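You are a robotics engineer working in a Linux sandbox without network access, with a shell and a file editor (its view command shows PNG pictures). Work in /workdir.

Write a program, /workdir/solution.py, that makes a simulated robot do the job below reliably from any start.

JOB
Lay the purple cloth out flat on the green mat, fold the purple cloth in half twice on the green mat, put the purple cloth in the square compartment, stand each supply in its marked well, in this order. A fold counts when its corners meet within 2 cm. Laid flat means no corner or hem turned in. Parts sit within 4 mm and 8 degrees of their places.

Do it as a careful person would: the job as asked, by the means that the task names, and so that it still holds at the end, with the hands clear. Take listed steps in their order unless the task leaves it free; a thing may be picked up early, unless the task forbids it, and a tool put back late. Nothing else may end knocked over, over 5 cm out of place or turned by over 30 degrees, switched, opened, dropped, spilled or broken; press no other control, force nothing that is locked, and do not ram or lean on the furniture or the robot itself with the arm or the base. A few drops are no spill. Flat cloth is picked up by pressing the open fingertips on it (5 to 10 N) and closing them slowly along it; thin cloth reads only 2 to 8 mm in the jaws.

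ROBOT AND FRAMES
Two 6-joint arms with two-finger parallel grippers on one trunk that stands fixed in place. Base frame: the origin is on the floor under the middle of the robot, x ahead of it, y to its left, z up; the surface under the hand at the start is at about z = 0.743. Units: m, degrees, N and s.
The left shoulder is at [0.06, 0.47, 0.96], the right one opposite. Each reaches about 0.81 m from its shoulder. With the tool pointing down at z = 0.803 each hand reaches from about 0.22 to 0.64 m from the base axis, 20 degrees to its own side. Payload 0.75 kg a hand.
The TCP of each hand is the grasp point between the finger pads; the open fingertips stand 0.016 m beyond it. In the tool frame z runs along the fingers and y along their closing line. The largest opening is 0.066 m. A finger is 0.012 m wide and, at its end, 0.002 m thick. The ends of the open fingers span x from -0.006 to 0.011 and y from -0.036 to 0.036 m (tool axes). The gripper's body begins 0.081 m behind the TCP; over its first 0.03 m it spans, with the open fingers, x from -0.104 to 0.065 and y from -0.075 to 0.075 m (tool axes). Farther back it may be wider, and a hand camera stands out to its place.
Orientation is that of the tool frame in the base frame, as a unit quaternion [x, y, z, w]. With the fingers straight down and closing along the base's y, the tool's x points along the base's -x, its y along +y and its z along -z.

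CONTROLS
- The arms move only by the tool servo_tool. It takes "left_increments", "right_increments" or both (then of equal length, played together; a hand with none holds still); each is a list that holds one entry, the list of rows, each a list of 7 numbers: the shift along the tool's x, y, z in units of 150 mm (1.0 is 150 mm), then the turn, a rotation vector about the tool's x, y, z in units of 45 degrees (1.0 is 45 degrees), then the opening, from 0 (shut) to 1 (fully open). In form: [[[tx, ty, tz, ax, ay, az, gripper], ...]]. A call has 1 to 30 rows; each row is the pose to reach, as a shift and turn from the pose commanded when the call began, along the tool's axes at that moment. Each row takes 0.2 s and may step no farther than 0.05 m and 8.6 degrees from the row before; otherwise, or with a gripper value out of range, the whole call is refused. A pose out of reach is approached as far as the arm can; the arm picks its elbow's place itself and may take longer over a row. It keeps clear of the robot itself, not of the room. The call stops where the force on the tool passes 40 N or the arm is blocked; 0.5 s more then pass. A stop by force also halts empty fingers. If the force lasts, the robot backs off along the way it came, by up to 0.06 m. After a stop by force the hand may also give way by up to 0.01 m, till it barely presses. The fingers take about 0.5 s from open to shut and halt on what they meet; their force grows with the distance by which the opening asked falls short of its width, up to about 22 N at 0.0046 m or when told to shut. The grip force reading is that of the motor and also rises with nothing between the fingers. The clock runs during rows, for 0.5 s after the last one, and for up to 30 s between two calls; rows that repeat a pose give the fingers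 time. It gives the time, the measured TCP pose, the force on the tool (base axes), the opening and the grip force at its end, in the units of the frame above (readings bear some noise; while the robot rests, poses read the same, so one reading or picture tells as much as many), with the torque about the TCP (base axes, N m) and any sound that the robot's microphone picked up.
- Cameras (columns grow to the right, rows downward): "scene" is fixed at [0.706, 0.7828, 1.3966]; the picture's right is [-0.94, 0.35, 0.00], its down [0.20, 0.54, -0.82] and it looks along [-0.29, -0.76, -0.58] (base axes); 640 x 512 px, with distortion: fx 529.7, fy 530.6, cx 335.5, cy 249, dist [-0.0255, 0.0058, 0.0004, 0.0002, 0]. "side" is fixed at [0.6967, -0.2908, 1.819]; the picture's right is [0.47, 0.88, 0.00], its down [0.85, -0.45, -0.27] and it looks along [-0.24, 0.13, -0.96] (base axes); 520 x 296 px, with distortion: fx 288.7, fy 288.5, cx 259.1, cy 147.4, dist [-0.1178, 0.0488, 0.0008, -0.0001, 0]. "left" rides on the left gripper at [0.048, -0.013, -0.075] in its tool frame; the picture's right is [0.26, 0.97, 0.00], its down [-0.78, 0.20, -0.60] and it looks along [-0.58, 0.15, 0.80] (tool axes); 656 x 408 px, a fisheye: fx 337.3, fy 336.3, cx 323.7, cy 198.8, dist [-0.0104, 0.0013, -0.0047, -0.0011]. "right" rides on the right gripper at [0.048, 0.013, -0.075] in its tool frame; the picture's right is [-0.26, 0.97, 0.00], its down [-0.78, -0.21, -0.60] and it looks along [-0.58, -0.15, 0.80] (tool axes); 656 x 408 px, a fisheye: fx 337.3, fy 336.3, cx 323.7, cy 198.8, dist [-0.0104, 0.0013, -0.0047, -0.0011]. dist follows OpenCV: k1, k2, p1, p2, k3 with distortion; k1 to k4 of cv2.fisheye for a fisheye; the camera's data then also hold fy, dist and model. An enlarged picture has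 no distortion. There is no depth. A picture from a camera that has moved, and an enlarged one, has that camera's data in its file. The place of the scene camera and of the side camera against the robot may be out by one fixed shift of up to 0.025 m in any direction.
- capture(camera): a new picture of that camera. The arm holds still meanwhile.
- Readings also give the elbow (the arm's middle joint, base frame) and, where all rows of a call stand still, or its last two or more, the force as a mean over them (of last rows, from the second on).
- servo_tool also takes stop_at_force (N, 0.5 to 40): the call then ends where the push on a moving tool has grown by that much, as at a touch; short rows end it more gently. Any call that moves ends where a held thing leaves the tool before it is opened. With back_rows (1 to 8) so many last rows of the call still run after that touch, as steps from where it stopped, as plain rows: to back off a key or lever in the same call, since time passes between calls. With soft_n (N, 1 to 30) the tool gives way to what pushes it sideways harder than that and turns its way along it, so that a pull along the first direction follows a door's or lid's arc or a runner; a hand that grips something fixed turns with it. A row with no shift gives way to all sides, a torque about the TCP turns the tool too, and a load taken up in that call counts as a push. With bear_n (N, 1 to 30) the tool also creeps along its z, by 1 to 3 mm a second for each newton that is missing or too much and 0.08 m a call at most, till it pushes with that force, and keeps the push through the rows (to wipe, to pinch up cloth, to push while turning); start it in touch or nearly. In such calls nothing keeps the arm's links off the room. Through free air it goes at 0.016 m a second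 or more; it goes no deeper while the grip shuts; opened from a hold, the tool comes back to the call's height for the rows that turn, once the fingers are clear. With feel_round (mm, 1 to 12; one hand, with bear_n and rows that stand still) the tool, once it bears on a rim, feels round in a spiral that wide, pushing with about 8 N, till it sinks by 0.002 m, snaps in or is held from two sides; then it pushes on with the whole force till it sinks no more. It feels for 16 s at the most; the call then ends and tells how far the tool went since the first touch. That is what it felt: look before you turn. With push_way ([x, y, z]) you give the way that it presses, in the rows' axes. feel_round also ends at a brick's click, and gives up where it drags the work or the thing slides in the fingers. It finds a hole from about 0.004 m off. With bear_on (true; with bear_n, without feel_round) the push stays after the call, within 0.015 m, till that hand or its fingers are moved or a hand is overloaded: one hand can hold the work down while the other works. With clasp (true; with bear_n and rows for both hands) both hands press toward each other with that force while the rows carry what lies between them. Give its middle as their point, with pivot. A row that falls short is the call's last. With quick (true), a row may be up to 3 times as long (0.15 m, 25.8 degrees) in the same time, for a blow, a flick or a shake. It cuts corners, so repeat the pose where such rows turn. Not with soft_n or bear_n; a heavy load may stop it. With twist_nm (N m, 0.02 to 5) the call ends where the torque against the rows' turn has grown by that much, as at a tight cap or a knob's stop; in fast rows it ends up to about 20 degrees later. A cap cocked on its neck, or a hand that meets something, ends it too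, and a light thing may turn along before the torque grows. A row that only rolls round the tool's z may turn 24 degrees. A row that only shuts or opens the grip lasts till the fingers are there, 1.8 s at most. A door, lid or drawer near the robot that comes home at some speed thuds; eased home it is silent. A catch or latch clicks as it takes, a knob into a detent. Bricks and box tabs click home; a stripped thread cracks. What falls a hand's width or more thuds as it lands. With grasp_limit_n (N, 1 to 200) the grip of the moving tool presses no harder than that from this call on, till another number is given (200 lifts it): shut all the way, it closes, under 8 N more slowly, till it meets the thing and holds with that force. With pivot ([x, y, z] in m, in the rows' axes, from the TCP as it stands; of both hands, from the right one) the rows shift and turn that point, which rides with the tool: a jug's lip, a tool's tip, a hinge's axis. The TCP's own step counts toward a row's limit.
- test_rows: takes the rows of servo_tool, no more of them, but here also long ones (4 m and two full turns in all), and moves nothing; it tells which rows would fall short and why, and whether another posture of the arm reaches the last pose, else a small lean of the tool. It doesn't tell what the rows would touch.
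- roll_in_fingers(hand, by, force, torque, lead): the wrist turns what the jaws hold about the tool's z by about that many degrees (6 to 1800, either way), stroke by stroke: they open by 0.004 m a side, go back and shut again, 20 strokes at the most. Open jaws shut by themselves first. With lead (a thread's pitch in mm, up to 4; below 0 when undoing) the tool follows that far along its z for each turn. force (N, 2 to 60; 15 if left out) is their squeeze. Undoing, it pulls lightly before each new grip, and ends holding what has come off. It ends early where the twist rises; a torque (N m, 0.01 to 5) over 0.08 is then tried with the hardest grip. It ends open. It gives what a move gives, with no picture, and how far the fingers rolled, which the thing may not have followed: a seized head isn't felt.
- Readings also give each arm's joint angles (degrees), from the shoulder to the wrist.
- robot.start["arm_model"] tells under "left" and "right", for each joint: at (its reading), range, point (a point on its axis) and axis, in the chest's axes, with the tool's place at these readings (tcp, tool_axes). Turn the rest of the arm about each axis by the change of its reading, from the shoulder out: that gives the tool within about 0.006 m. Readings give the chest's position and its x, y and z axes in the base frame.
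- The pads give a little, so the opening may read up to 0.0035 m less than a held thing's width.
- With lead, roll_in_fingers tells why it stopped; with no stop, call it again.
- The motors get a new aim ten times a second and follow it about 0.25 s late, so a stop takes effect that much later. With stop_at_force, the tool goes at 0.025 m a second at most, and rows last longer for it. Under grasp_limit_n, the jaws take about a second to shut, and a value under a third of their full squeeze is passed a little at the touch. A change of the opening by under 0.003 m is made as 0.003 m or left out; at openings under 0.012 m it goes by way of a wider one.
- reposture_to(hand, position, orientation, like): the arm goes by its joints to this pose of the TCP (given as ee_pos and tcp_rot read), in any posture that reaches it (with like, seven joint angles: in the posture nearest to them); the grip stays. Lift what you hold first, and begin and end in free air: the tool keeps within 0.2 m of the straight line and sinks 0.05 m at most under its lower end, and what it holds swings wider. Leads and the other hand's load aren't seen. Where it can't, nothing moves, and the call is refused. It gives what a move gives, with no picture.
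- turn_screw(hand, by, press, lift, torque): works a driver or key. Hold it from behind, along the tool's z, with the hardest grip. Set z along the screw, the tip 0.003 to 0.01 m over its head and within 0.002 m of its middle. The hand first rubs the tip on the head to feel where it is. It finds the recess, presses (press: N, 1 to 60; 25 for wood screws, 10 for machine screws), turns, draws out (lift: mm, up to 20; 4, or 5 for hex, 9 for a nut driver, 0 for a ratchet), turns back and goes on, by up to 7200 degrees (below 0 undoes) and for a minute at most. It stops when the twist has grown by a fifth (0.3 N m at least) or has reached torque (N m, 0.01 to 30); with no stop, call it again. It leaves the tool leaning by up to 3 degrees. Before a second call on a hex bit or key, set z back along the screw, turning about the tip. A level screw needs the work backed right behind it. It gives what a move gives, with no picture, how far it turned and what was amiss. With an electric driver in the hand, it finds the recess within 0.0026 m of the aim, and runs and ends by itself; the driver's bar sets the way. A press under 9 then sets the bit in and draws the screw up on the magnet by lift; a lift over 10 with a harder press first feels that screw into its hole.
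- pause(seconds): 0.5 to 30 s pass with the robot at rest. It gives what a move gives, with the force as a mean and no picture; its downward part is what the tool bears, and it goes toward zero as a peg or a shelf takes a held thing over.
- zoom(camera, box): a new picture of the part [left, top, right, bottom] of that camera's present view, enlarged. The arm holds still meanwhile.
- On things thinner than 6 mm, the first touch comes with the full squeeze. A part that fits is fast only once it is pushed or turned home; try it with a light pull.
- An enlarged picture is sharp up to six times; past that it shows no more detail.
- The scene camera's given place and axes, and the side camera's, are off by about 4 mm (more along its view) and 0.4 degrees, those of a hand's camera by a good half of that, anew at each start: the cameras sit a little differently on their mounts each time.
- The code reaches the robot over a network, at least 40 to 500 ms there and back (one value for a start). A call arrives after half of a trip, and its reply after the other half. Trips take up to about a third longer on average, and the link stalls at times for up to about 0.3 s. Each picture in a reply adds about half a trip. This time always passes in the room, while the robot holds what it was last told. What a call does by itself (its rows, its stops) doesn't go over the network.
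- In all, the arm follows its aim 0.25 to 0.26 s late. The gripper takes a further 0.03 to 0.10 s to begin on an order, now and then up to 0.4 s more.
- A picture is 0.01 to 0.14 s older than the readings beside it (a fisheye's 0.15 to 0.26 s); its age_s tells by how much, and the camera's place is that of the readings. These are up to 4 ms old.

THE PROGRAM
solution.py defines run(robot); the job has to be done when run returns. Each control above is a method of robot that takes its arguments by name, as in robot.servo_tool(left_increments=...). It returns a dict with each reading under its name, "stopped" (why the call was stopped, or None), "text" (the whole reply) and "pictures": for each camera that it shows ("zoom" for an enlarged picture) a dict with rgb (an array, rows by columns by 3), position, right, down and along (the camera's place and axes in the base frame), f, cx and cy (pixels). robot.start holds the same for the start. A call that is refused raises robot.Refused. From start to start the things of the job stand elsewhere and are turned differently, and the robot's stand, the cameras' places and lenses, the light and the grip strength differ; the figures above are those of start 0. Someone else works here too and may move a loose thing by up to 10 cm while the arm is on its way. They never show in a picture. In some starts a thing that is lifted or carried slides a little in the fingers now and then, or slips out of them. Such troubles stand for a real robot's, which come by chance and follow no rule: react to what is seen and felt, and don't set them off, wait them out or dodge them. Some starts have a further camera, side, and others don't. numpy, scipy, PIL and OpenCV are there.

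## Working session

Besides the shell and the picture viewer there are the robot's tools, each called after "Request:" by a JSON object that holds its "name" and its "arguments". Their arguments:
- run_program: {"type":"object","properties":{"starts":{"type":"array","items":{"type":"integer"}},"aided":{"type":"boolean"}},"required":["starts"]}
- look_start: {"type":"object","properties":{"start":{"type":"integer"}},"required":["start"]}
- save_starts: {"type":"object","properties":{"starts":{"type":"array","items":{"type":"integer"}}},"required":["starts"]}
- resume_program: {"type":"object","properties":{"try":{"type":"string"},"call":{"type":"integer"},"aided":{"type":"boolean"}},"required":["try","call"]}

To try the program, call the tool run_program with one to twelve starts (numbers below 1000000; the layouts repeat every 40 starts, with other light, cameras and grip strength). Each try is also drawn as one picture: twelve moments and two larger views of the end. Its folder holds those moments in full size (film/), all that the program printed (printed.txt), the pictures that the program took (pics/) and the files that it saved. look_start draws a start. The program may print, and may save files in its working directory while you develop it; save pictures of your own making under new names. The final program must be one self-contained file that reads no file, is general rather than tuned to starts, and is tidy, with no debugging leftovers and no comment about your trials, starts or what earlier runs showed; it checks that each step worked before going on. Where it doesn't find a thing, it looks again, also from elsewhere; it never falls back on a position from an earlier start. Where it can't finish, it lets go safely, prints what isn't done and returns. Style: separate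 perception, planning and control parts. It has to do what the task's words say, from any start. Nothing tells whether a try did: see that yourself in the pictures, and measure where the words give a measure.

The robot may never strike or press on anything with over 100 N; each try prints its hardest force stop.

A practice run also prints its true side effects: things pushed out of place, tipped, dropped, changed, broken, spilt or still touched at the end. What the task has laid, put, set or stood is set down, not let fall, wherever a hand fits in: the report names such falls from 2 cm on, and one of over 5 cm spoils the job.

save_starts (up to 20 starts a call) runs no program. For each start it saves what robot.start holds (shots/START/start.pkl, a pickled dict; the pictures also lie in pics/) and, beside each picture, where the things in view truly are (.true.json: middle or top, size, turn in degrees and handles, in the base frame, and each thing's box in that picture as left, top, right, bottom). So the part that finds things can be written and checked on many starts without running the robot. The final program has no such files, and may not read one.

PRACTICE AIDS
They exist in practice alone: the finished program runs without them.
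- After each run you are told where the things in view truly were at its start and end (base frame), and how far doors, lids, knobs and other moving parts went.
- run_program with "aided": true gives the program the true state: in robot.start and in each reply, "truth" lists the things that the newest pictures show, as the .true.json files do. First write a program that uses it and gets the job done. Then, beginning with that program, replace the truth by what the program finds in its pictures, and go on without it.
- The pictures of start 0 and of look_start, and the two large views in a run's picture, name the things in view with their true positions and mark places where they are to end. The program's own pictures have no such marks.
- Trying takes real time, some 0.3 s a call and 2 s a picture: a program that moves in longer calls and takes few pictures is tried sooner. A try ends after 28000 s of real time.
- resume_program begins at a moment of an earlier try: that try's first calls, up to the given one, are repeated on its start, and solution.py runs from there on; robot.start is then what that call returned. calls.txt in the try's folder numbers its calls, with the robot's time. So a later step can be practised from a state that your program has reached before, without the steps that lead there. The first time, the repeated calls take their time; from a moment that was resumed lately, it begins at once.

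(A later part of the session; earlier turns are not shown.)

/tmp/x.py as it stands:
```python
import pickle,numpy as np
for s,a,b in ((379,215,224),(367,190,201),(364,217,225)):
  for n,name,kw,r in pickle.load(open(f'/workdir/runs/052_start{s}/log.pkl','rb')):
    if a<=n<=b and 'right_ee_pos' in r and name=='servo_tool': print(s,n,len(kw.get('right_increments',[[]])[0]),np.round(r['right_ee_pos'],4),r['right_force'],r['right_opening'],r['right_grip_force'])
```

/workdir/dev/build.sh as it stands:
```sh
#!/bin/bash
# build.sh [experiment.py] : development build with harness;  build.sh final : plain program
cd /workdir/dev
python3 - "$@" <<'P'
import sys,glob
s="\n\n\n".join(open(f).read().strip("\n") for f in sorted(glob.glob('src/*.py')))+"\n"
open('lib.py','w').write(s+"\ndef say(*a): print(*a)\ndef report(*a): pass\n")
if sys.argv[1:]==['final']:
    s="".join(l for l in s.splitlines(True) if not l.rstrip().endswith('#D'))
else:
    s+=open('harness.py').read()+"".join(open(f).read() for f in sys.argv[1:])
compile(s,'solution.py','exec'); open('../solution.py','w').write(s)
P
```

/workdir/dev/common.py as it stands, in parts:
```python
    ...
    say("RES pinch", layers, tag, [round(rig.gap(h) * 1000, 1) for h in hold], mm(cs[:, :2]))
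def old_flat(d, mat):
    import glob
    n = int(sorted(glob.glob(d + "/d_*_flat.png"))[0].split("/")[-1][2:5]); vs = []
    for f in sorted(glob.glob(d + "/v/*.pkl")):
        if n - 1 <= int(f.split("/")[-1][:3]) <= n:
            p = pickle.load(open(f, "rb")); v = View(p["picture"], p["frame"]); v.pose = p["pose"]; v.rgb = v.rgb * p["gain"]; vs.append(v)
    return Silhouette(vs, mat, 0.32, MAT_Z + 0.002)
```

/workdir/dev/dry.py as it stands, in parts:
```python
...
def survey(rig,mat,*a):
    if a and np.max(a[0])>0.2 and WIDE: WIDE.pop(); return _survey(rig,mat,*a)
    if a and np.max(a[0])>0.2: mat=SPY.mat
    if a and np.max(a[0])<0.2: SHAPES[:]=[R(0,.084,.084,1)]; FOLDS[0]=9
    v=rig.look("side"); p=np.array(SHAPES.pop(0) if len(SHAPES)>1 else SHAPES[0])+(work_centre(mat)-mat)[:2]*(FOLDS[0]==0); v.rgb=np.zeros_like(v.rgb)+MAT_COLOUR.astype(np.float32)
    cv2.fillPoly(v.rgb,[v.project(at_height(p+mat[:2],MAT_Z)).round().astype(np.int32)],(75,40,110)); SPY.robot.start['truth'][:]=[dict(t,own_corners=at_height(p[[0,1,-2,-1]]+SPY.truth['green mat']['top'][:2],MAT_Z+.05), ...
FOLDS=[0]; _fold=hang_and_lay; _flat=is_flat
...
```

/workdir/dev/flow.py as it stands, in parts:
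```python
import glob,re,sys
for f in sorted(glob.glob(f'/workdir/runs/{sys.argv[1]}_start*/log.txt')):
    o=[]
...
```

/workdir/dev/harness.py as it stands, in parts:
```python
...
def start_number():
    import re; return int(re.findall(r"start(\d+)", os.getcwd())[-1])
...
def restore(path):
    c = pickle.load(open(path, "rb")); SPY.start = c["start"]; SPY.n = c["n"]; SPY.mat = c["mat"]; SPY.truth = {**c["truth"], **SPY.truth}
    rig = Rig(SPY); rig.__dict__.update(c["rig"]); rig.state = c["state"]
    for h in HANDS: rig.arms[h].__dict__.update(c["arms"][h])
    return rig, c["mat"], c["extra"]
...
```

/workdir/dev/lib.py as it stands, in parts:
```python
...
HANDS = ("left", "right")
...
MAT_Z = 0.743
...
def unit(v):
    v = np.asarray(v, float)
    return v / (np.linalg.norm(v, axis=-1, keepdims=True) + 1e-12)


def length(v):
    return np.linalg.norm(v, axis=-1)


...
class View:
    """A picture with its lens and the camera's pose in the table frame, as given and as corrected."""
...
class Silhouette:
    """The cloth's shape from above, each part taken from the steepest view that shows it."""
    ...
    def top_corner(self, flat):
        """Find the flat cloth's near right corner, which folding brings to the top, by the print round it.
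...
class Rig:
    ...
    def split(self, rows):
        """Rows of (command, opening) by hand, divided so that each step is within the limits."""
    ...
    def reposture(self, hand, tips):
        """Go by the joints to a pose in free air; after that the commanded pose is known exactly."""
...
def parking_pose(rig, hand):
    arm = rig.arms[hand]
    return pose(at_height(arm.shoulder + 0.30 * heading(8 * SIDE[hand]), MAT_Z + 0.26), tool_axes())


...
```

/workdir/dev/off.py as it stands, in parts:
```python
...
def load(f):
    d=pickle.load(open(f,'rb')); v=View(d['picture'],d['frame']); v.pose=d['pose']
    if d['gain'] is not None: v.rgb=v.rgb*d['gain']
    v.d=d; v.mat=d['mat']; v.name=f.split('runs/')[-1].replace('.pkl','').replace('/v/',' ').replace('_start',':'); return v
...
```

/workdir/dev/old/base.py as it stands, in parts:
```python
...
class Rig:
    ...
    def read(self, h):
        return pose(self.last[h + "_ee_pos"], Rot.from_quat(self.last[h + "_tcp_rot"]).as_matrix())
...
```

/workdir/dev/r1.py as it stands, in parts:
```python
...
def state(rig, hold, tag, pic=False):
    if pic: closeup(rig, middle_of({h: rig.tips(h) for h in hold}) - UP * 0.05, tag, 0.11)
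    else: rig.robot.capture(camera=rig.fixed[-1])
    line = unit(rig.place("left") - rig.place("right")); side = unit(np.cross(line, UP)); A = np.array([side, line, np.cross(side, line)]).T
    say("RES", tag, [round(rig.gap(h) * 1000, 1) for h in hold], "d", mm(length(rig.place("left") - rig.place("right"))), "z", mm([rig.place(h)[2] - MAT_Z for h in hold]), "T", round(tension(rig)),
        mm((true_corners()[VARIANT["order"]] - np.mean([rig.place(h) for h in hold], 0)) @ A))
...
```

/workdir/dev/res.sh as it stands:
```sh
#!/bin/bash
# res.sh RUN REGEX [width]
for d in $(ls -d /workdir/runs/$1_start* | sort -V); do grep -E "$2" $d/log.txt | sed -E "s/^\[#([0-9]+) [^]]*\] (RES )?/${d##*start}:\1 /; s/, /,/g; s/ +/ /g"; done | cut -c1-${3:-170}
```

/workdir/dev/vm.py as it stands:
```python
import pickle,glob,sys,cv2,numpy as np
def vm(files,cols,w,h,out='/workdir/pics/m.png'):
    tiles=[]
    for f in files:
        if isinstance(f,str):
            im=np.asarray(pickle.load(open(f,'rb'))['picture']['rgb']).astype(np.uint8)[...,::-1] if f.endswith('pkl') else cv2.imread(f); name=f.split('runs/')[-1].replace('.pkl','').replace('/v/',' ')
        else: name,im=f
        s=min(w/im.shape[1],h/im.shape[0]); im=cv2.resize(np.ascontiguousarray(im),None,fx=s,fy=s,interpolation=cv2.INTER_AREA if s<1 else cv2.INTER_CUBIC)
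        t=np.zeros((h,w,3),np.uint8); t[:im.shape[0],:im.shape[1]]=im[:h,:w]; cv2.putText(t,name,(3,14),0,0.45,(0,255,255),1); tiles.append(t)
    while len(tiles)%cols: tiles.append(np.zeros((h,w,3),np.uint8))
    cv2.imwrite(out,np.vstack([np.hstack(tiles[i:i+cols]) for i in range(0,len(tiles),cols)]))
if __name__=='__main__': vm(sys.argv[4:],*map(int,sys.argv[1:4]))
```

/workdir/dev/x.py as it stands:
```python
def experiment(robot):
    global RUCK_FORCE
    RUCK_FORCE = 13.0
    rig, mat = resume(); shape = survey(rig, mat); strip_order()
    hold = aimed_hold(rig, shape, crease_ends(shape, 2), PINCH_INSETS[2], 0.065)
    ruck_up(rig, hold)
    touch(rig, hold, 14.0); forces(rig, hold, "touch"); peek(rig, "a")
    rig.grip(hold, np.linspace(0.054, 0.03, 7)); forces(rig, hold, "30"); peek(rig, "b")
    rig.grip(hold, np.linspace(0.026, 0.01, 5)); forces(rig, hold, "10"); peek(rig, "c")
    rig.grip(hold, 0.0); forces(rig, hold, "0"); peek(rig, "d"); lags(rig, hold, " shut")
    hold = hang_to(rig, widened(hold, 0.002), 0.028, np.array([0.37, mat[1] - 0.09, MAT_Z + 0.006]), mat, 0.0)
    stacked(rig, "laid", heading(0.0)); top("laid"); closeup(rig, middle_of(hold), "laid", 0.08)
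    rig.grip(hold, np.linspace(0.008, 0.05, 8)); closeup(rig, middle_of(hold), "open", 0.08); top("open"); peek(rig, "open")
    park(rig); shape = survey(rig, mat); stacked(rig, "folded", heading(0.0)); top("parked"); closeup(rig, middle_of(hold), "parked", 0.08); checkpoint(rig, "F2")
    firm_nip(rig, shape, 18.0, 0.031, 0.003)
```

View /workdir/pics/m.png

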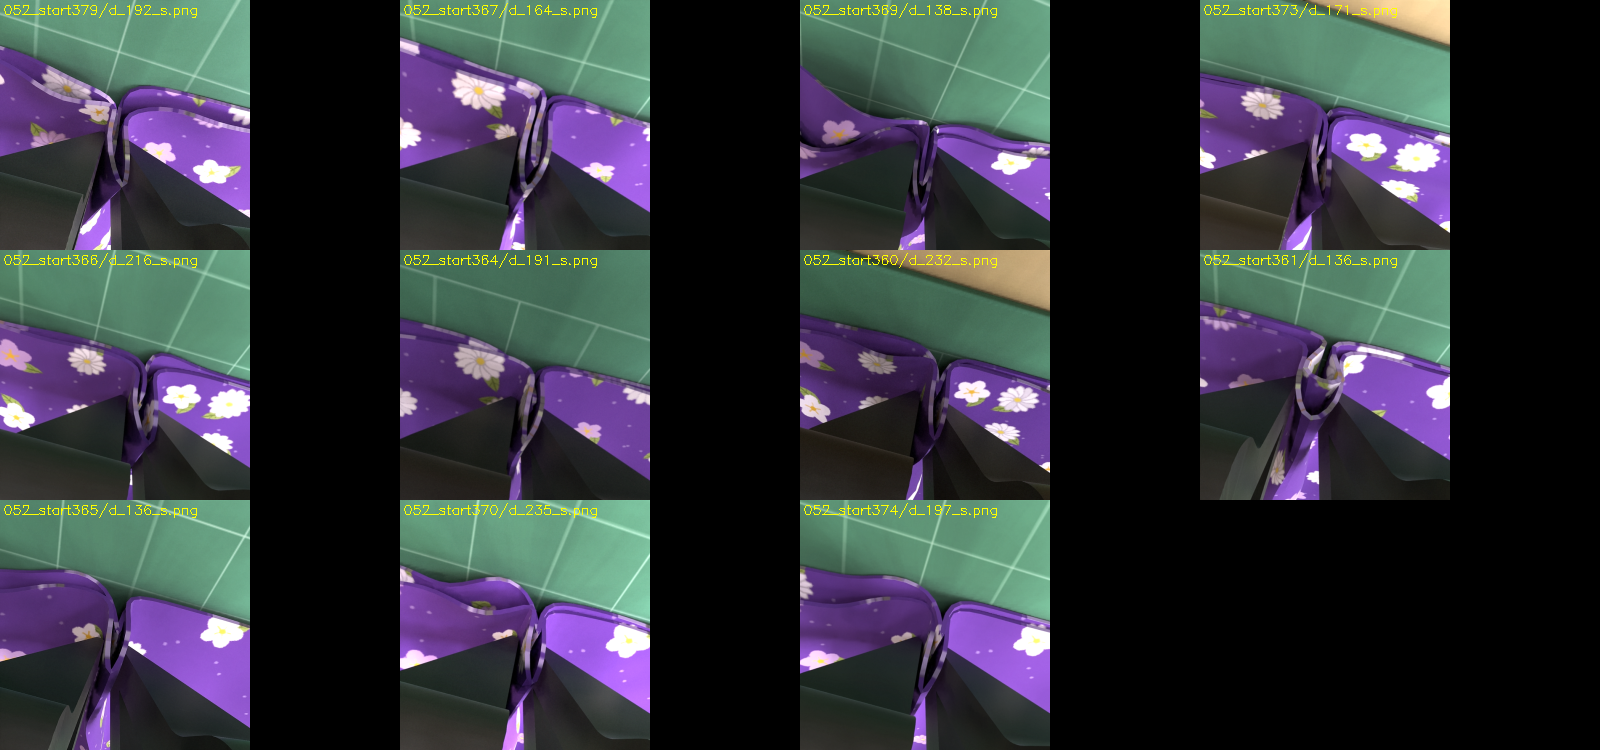

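```bash
cd /workdir/dev; cat >> r5.py <<'E'
def resume():
    now = SPY.start; rig, mat, _ = restore("/workdir/runs/052_start%d/ck_F1.pkl" % start_number()); SPY.n = 0
    rig.state = now if "left_ee_pos" in now else rig.state
    for h in HANDS: rig.opening[h] = float(np.clip(rig.state[h + "_opening"], 0, 0.066)); rig.reposture(h, parking_pose(rig, h))
    return rig, mat
E
./build.sh common.py e32.py r5.py x.py; ls ../runs/052_start365/*.pkl
```

```text
../runs/052_start365/ck_F1.pkl
../runs/052_start365/ck_cal.pkl
../runs/052_start365/ck_even.pkl
../runs/052_start365/ck_flat.pkl
../runs/052_start365/log.pkl
```

Request:
{"name": "resume_program", "arguments": {"try": "052_start365", "call": 116, "aided": true}}

```text
start 365: the program ran to its end; ended at 310 s after 61 calls; force stops 0; side effects: kit crepe is still touched; picture: runs/054_start365/film.png
truly, at the start (base frame, m): purple cloth middle [0.469, 0.286, 0.763], its own corners [[0.389, 0.356, 0.741], [0.44, 0.255, 0.741], [0.431, 0.181, 0.741], [0.537, 0.352, 0.741]], 20% lying open; green mat top [0.375, -0.04, 0.743], turned -90.0 degrees; square compartment top [0.402, -0.395, 0.745], turned -90.0 degrees; small foam ball middle [0.405, 0.425, 0.762], turned 96.0 degrees; small glue pot middle [0.32, 0.236, 0.761], turned -145.0 degrees; blue pin tube middle [0.337, 0.332, 0.764], turned 37.0 degrees; red ribbon roll middle [0.239, 0.245, 0.755], turned -146.0 degrees; gold thread bobbin middle [0.234, 0.366, 0.76], turned 34.0 degrees
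truly, at the end (base frame, m): purple cloth middle [0.397, -0.126, 0.757], its own corners [[0.312, -0.05, 0.747], [0.319, -0.053, 0.752], [0.33, -0.047, 0.744], [0.32, -0.056, 0.745]], 23% lying open; green mat top [0.375, -0.04, 0.743], turned -90.0 degrees; square compartment top [0.402, -0.395, 0.745], turned -90.0 degrees; small foam ball middle [0.405, 0.425, 0.762], turned 96.0 degrees; small glue pot middle [0.32, 0.236, 0.761], turned -145.0 degrees; blue pin tube middle [0.337, 0.332, 0.764], turned 37.0 degrees; red ribbon roll middle [0.239, 0.245, 0.755], turned -146.0 degrees; gold thread bobbin middle [0.234, 0.366, 0.76], turned 34.0 degrees; wooden kit case middle [0.36, -0.395, 0.752], turned -90.0 degrees
```

```bash
cd /workdir/dev; ./res.sh 054 "RES|REPLY|Error|CHECK" 170; python3 vm.py 5 380 300 ../runs/054*/d_*.png
```

```text
365:4 tilts [22,6] [391,-70,743]
365:6 edge left 2
365:7 edge right -1
365:19 rucked [58.1,58.3] z [4,3] along [-154,-165,159,162] lat [86,86,85,88] up [2,-2,-2,3]
365:25 F touch [(12.9,58.3,-0.1,np.float64(4.3)),(14.9,58.3,-0.1,np.float64(2.7))]
365:27 F 30 [(12.9,30.1,-0.4,np.float64(4.2)),(13.1,28.6,-0.0,np.float64(2.6))]
365:29 REPLY servo_tool ['stopped in row 5 (left hand): the held thing left the tool; the commanded pose is now the measured one']
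365:30 F 10 [(5.9,10.3,-0.6,np.float64(4.5)),(7.3,9.2,-0.2,np.float64(2.3))]
365:32 F 0 [(5.6,4.0,-0.4,np.float64(4.3)),(8.3,3.5,-0.0,np.float64(2.3))]
365:34 shut [4.0,3.5] z [4,2] along [-131,-145,137,138] lat [82,83,85,88] up [2,-2,-2,3]
365:36 hang2 [4.0,3.5] z [197,202] along [-26,-14,-6,20] lat [82,80,77,78] up [-128,-145,-142,-142]
365:39 laid 18 [[-3,-2,9],[-8,2,4],[0,-5,2],[10,4,1]]
365:39 top laid 48
365:42 top open 30
365:49 folded 18 [[-2,-2,9],[-8,2,4],[-1,-5,2],[10,4,1]]
365:49 top parked 22
365:50 CHECKPOINT F2
365:50 nip 0 0
365:53 F touch [(19.6,38.3,4.3,np.float64(1.9))]
365:54 F stroke [(20.4,11.0,7.9,np.float64(2.3))]
365:55 stroke 18 [[-1,-2,9],[-8,2,4],[0,-5,2],[10,4,1]]
365:55 top 34
365:56 F shut [(18.6,7.7,8.0,np.float64(2.7))]
365:57 shut 18 [[-1,-2,9],[-8,2,4],[0,-5,2],[10,4,1]]
365:59 F lift [(0.6,3.7,0.0,np.float64(33.0))]
365:60 lift 18 [[-1,-1,9],[-8,2,4],[0,-4,2],[10,4,1]]
```

View /workdir/pics/m.png

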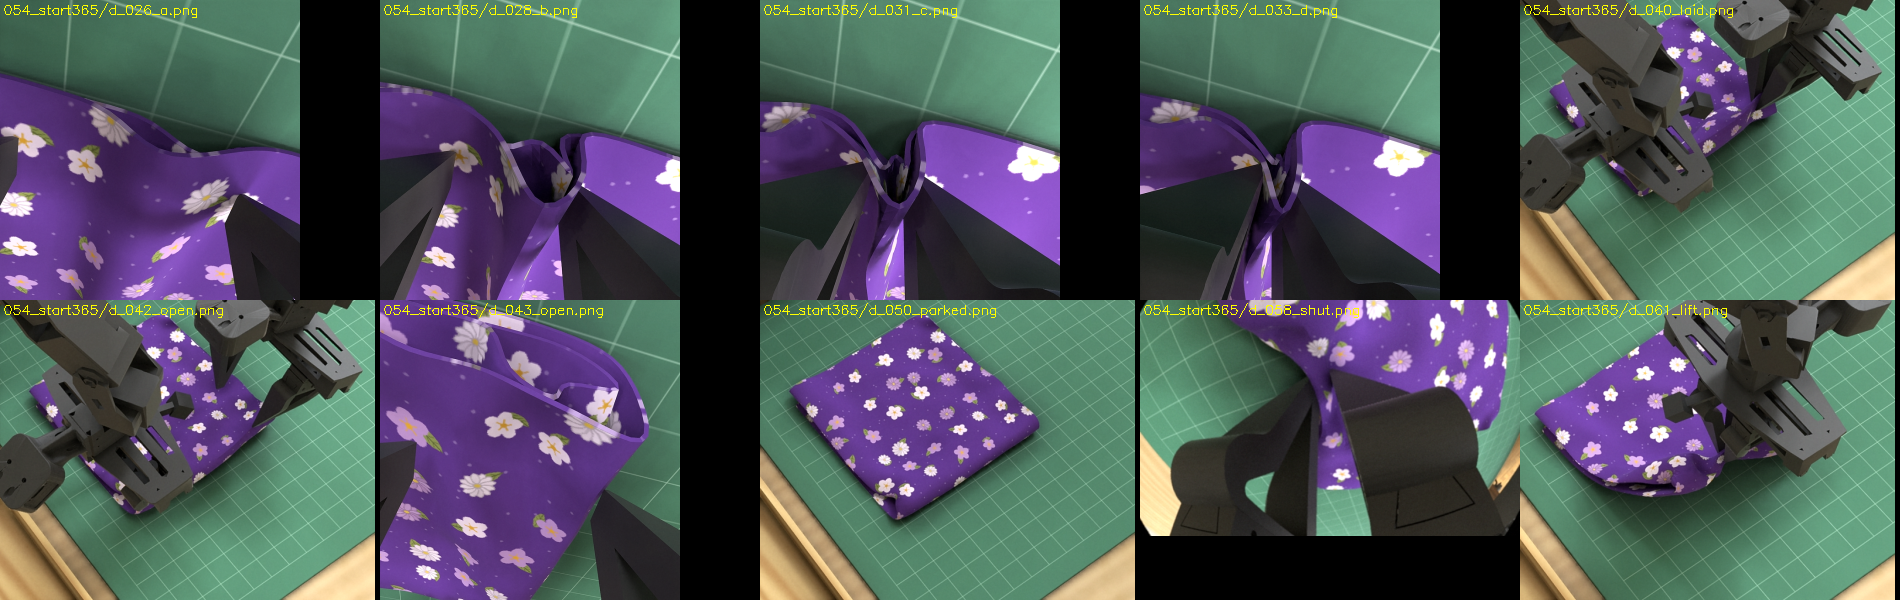

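```bash
cd /workdir/dev; sed -n '1p;$p' ../runs/054_start365/log.txt; ls ../runs/052_start379/pics | head -5; cat > /tmp/x.py <<'E'
import glob,pickle,re
exec(open('lib.py').read()); exec(open('common.py').read().split("def old_flat")[1].join(["def old_flat",""]))
def mm(v): return (np.asarray(v) * 1000).round().astype(int).tolist()
def views(d,n):
    vs=[];k=n
    while True:
        fs=glob.glob(d+"/v/%03d_*.pkl"%k)
        if not fs: break
        p=pickle.load(open(fs[0],'rb')); v=View(p["picture"],p["frame"]); v.pose=p["pose"]; v.rgb=v.rgb*p["gain"]; vs.append(v); last=p
        if 'scene' in fs[0]: break
        k-=1
        if not glob.glob(d+"/v/%03d_*.pkl"%k): k-=1
    return vs,last
out=[]
cases=[(d,int(n)) for d in sorted(glob.glob('/workdir/runs/052_*'))+sorted(glob.glob('/workdir/runs/045_*')) for n in re.findall(r"\[#(\d+) [^\]]*\] RES seen",open(d+'/log.txt').read())[:2]]+[('/workdir/runs/054_start365',48)]
for d,n in cases:
    vs,p=views(d,n); mat=p['mat']; fd=d.replace('054','052'); nf=int(sorted(glob.glob(fd+"/d_*_flat.png"))[0].split("/")[-1][2:5])
    flat=Silhouette(views(fd,nf)[0],mat,0.32,MAT_Z+0.002)
    cs=np.array(p['truth']['purple cloth']['own_corners'])-p['truth']['green mat']['top']+mat
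    box=cs[:,1].mean()<-0.28
    shape=Silhouette(vs,mat+[0.027,-0.355,0] if box else mat,0.32,MAT_Z+(0.006 if box else 0.002))
    corners,top,match=shape.top_corner(flat); out.append((d[-12:],n,box,len(vs),corners,top,match,shape.outline,cs))
pickle.dump(out,open('/tmp/cases.pkl','wb'))
E
python3 - < /tmp/x.py; cat > /tmp/y.py <<'E'
import pickle
exec(open('lib.py').read())
def mm(v): return (np.asarray(v) * 1000).round().astype(int).tolist()
for d,n,box,nv,corners,top,match,outline,cs in pickle.load(open('/tmp/cases.pkl','rb')):
    if match<0.8: continue
    W=unit(corners[[3,1]]-corners[0]); o=(outline-corners[0])@W.T; t=W@(top-corners[0]); c=(cs[:,:2]-corners[0])@W.T
    tips=np.array([o[(o@w).argmin()] for w in ([1,0.45],[0.45,1])])
    pts=np.vstack([tips,t,t+[0.005,0]]); sp=lambda p:mm(length(p[:,None]-p).max())
    k=np.argsort(-cs[:,2])
    print(d[-3:],int(box),nv,'3D',sp(cs),'2D',sp(c),'est',sp(pts),'top',mm(t),'tips',mm(tips),'true',mm(np.c_[c,cs[:,2]-MAT_Z][k]),mm(length(corners[[3,1]]-corners[0])))
E
python3 - < /tmp/y.py | sed 's/, /,/g'
```

```text
[#4 215s r8] RES tilts [22, 6] [391, -70, 743]
[#61 309s r485] END
000_left.json
000_left.png
000_right.json
000_right.png
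000_scene.json
360 0 2 3D 22 2D 20 est 25 top [14,-1] tips [[2,18],[16,1]] true [[17,4,8],[2,18,1],[5,20,1],[21,10,1]] [179,177]
361 0 2 3D 36 2D 34 est 30 top [20,5] tips [[3,25],[24,3]] true [[20,5,6],[31,4,5],[28,2,3],[2,23,1]] [185,171]
361 1 2 3D 29 2D 28 est 35 top [25,6] tips [[3,27],[17,2]] true [[3,21,12],[25,4,10],[17,2,6],[14,2,5]] [179,175]
364 0 2 3D 22 2D 22 est 25 top [13,0] tips [[1,17],[18,0]] true [[18,3,12],[14,7,3],[2,15,2],[20,2,1]] [177,170]
364 1 2 3D 26 2D 24 est 25 top [20,2] tips [[3,14],[11,7]] true [[24,4,13],[8,6,7],[2,13,6],[9,4,3]] [178,172]
365 0 2 3D 49 2D 45 est 36 top [30,7] tips [[8,31],[37,9]] true [[39,10,6],[40,11,3],[6,28,1],[46,7,1]] [201,175]
366 0 2 3D 20 2D 19 est 27 top [13,0] tips [[1,21],[15,2]] true [[12,4,8],[0,19,5],[14,7,1],[15,10,1]] [178,178]
367 0 2 3D 16 2D 12 est 7 top [2,1] tips [[1,4],[6,0]] true [[6,3,13],[2,14,2],[2,3,1],[7,7,1]] [171,174]
367 1 2 3D 28 2D 26 est 25 top [20,2] tips [[0,6],[5,2]] true [[24,4,16],[4,3,6],[-2,11,5],[-2,5,3]] [176,172]
369 0 2 3D 19 2D 18 est 22 top [-1,15] tips [[2,18],[16,2]] true [[5,17,9],[12,2,1],[10,13,1],[5,18,1]] [170,180]
369 1 2 3D 35 2D 34 est 35 top [28,7] tips [[2,22],[15,4]] true [[32,10,9],[0,20,5],[14,4,3],[-1,18,3]] [178,178]
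370 0 2 3D 40 2D 36 est 36 top [30,7] tips [[8,30],[36,6]] true [[32,9,12],[33,10,3],[39,8,2],[8,27,1]] [200,175]
373 0 2 3D 19 2D 18 est 20 top [8,1] tips [[2,18],[10,2]] true [[10,2,7],[13,5,3],[1,16,1],[17,7,1]] [172,175]
373 1 2 3D 28 2D 26 est 32 top [21,2] tips [[2,24],[22,5]] true [[20,3,10],[21,8,8],[1,20,7],[10,11,3]] [177,177]
374 0 2 3D 42 2D 37 est 34 top [26,14] tips [[6,29],[34,9]] true [[41,27,21],[34,11,13],[34,5,4],[4,26,1]] [195,182]
379 0 2 3D 13 2D 12 est 5 top [1,3] tips [[2,4],[4,1]] true [[2,3,7],[3,6,3],[12,2,1],[1,8,1]] [168,171]
379 1 2 3D 30 2D 28 est 32 top [26,3] tips [[1,13],[3,10]] true [[26,1,13],[5,14,8],[1,11,6],[1,10,3]] [178,175]
325 0 2 3D 20 2D 17 est 12 top [1,1] tips [[0,11],[8,2]] true [[8,3,13],[-2,7,2],[5,11,1],[10,19,1]] [167,168]
327 0 2 3D 107 2D 109 est 96 top [33,3] tips [[-19,77],[40,2]] true [[39,3,7],[-18,78,2],[62,109,1],[39,7,1]] [200,205]
331 0 2 3D 29 2D 27 est 31 top [22,2] tips [[2,18],[26,0]] true [[24,1,4],[2,15,2],[5,21,1],[24,5,1]] [186,175]
337 0 2 3D 37 2D 35 est 36 top [1,35] tips [[6,6],[11,1]] true [[5,37,20],[5,21,12],[8,2,10],[20,9,3]] [169,183]
338 0 2 3D 48 2D 47 est 42 top [-4,41] tips [[4,2],[6,1]] true [[-2,46,15],[3,0,2],[4,24,1],[29,40,1]] [178,182]
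338 1 2 3D 41 2D 40 est 37 top [19,31] tips [[0,4],[1,2]] true [[23,35,19],[1,2,5],[-1,20,3],[20,37,3]] [188,168]
365 0 2 3D 18 2D 18 est 5 top [-1,4] tips [[1,4],[4,2]] true [[8,5,9],[2,1,4],[9,8,2],[20,-1,1]] [171,170]
```

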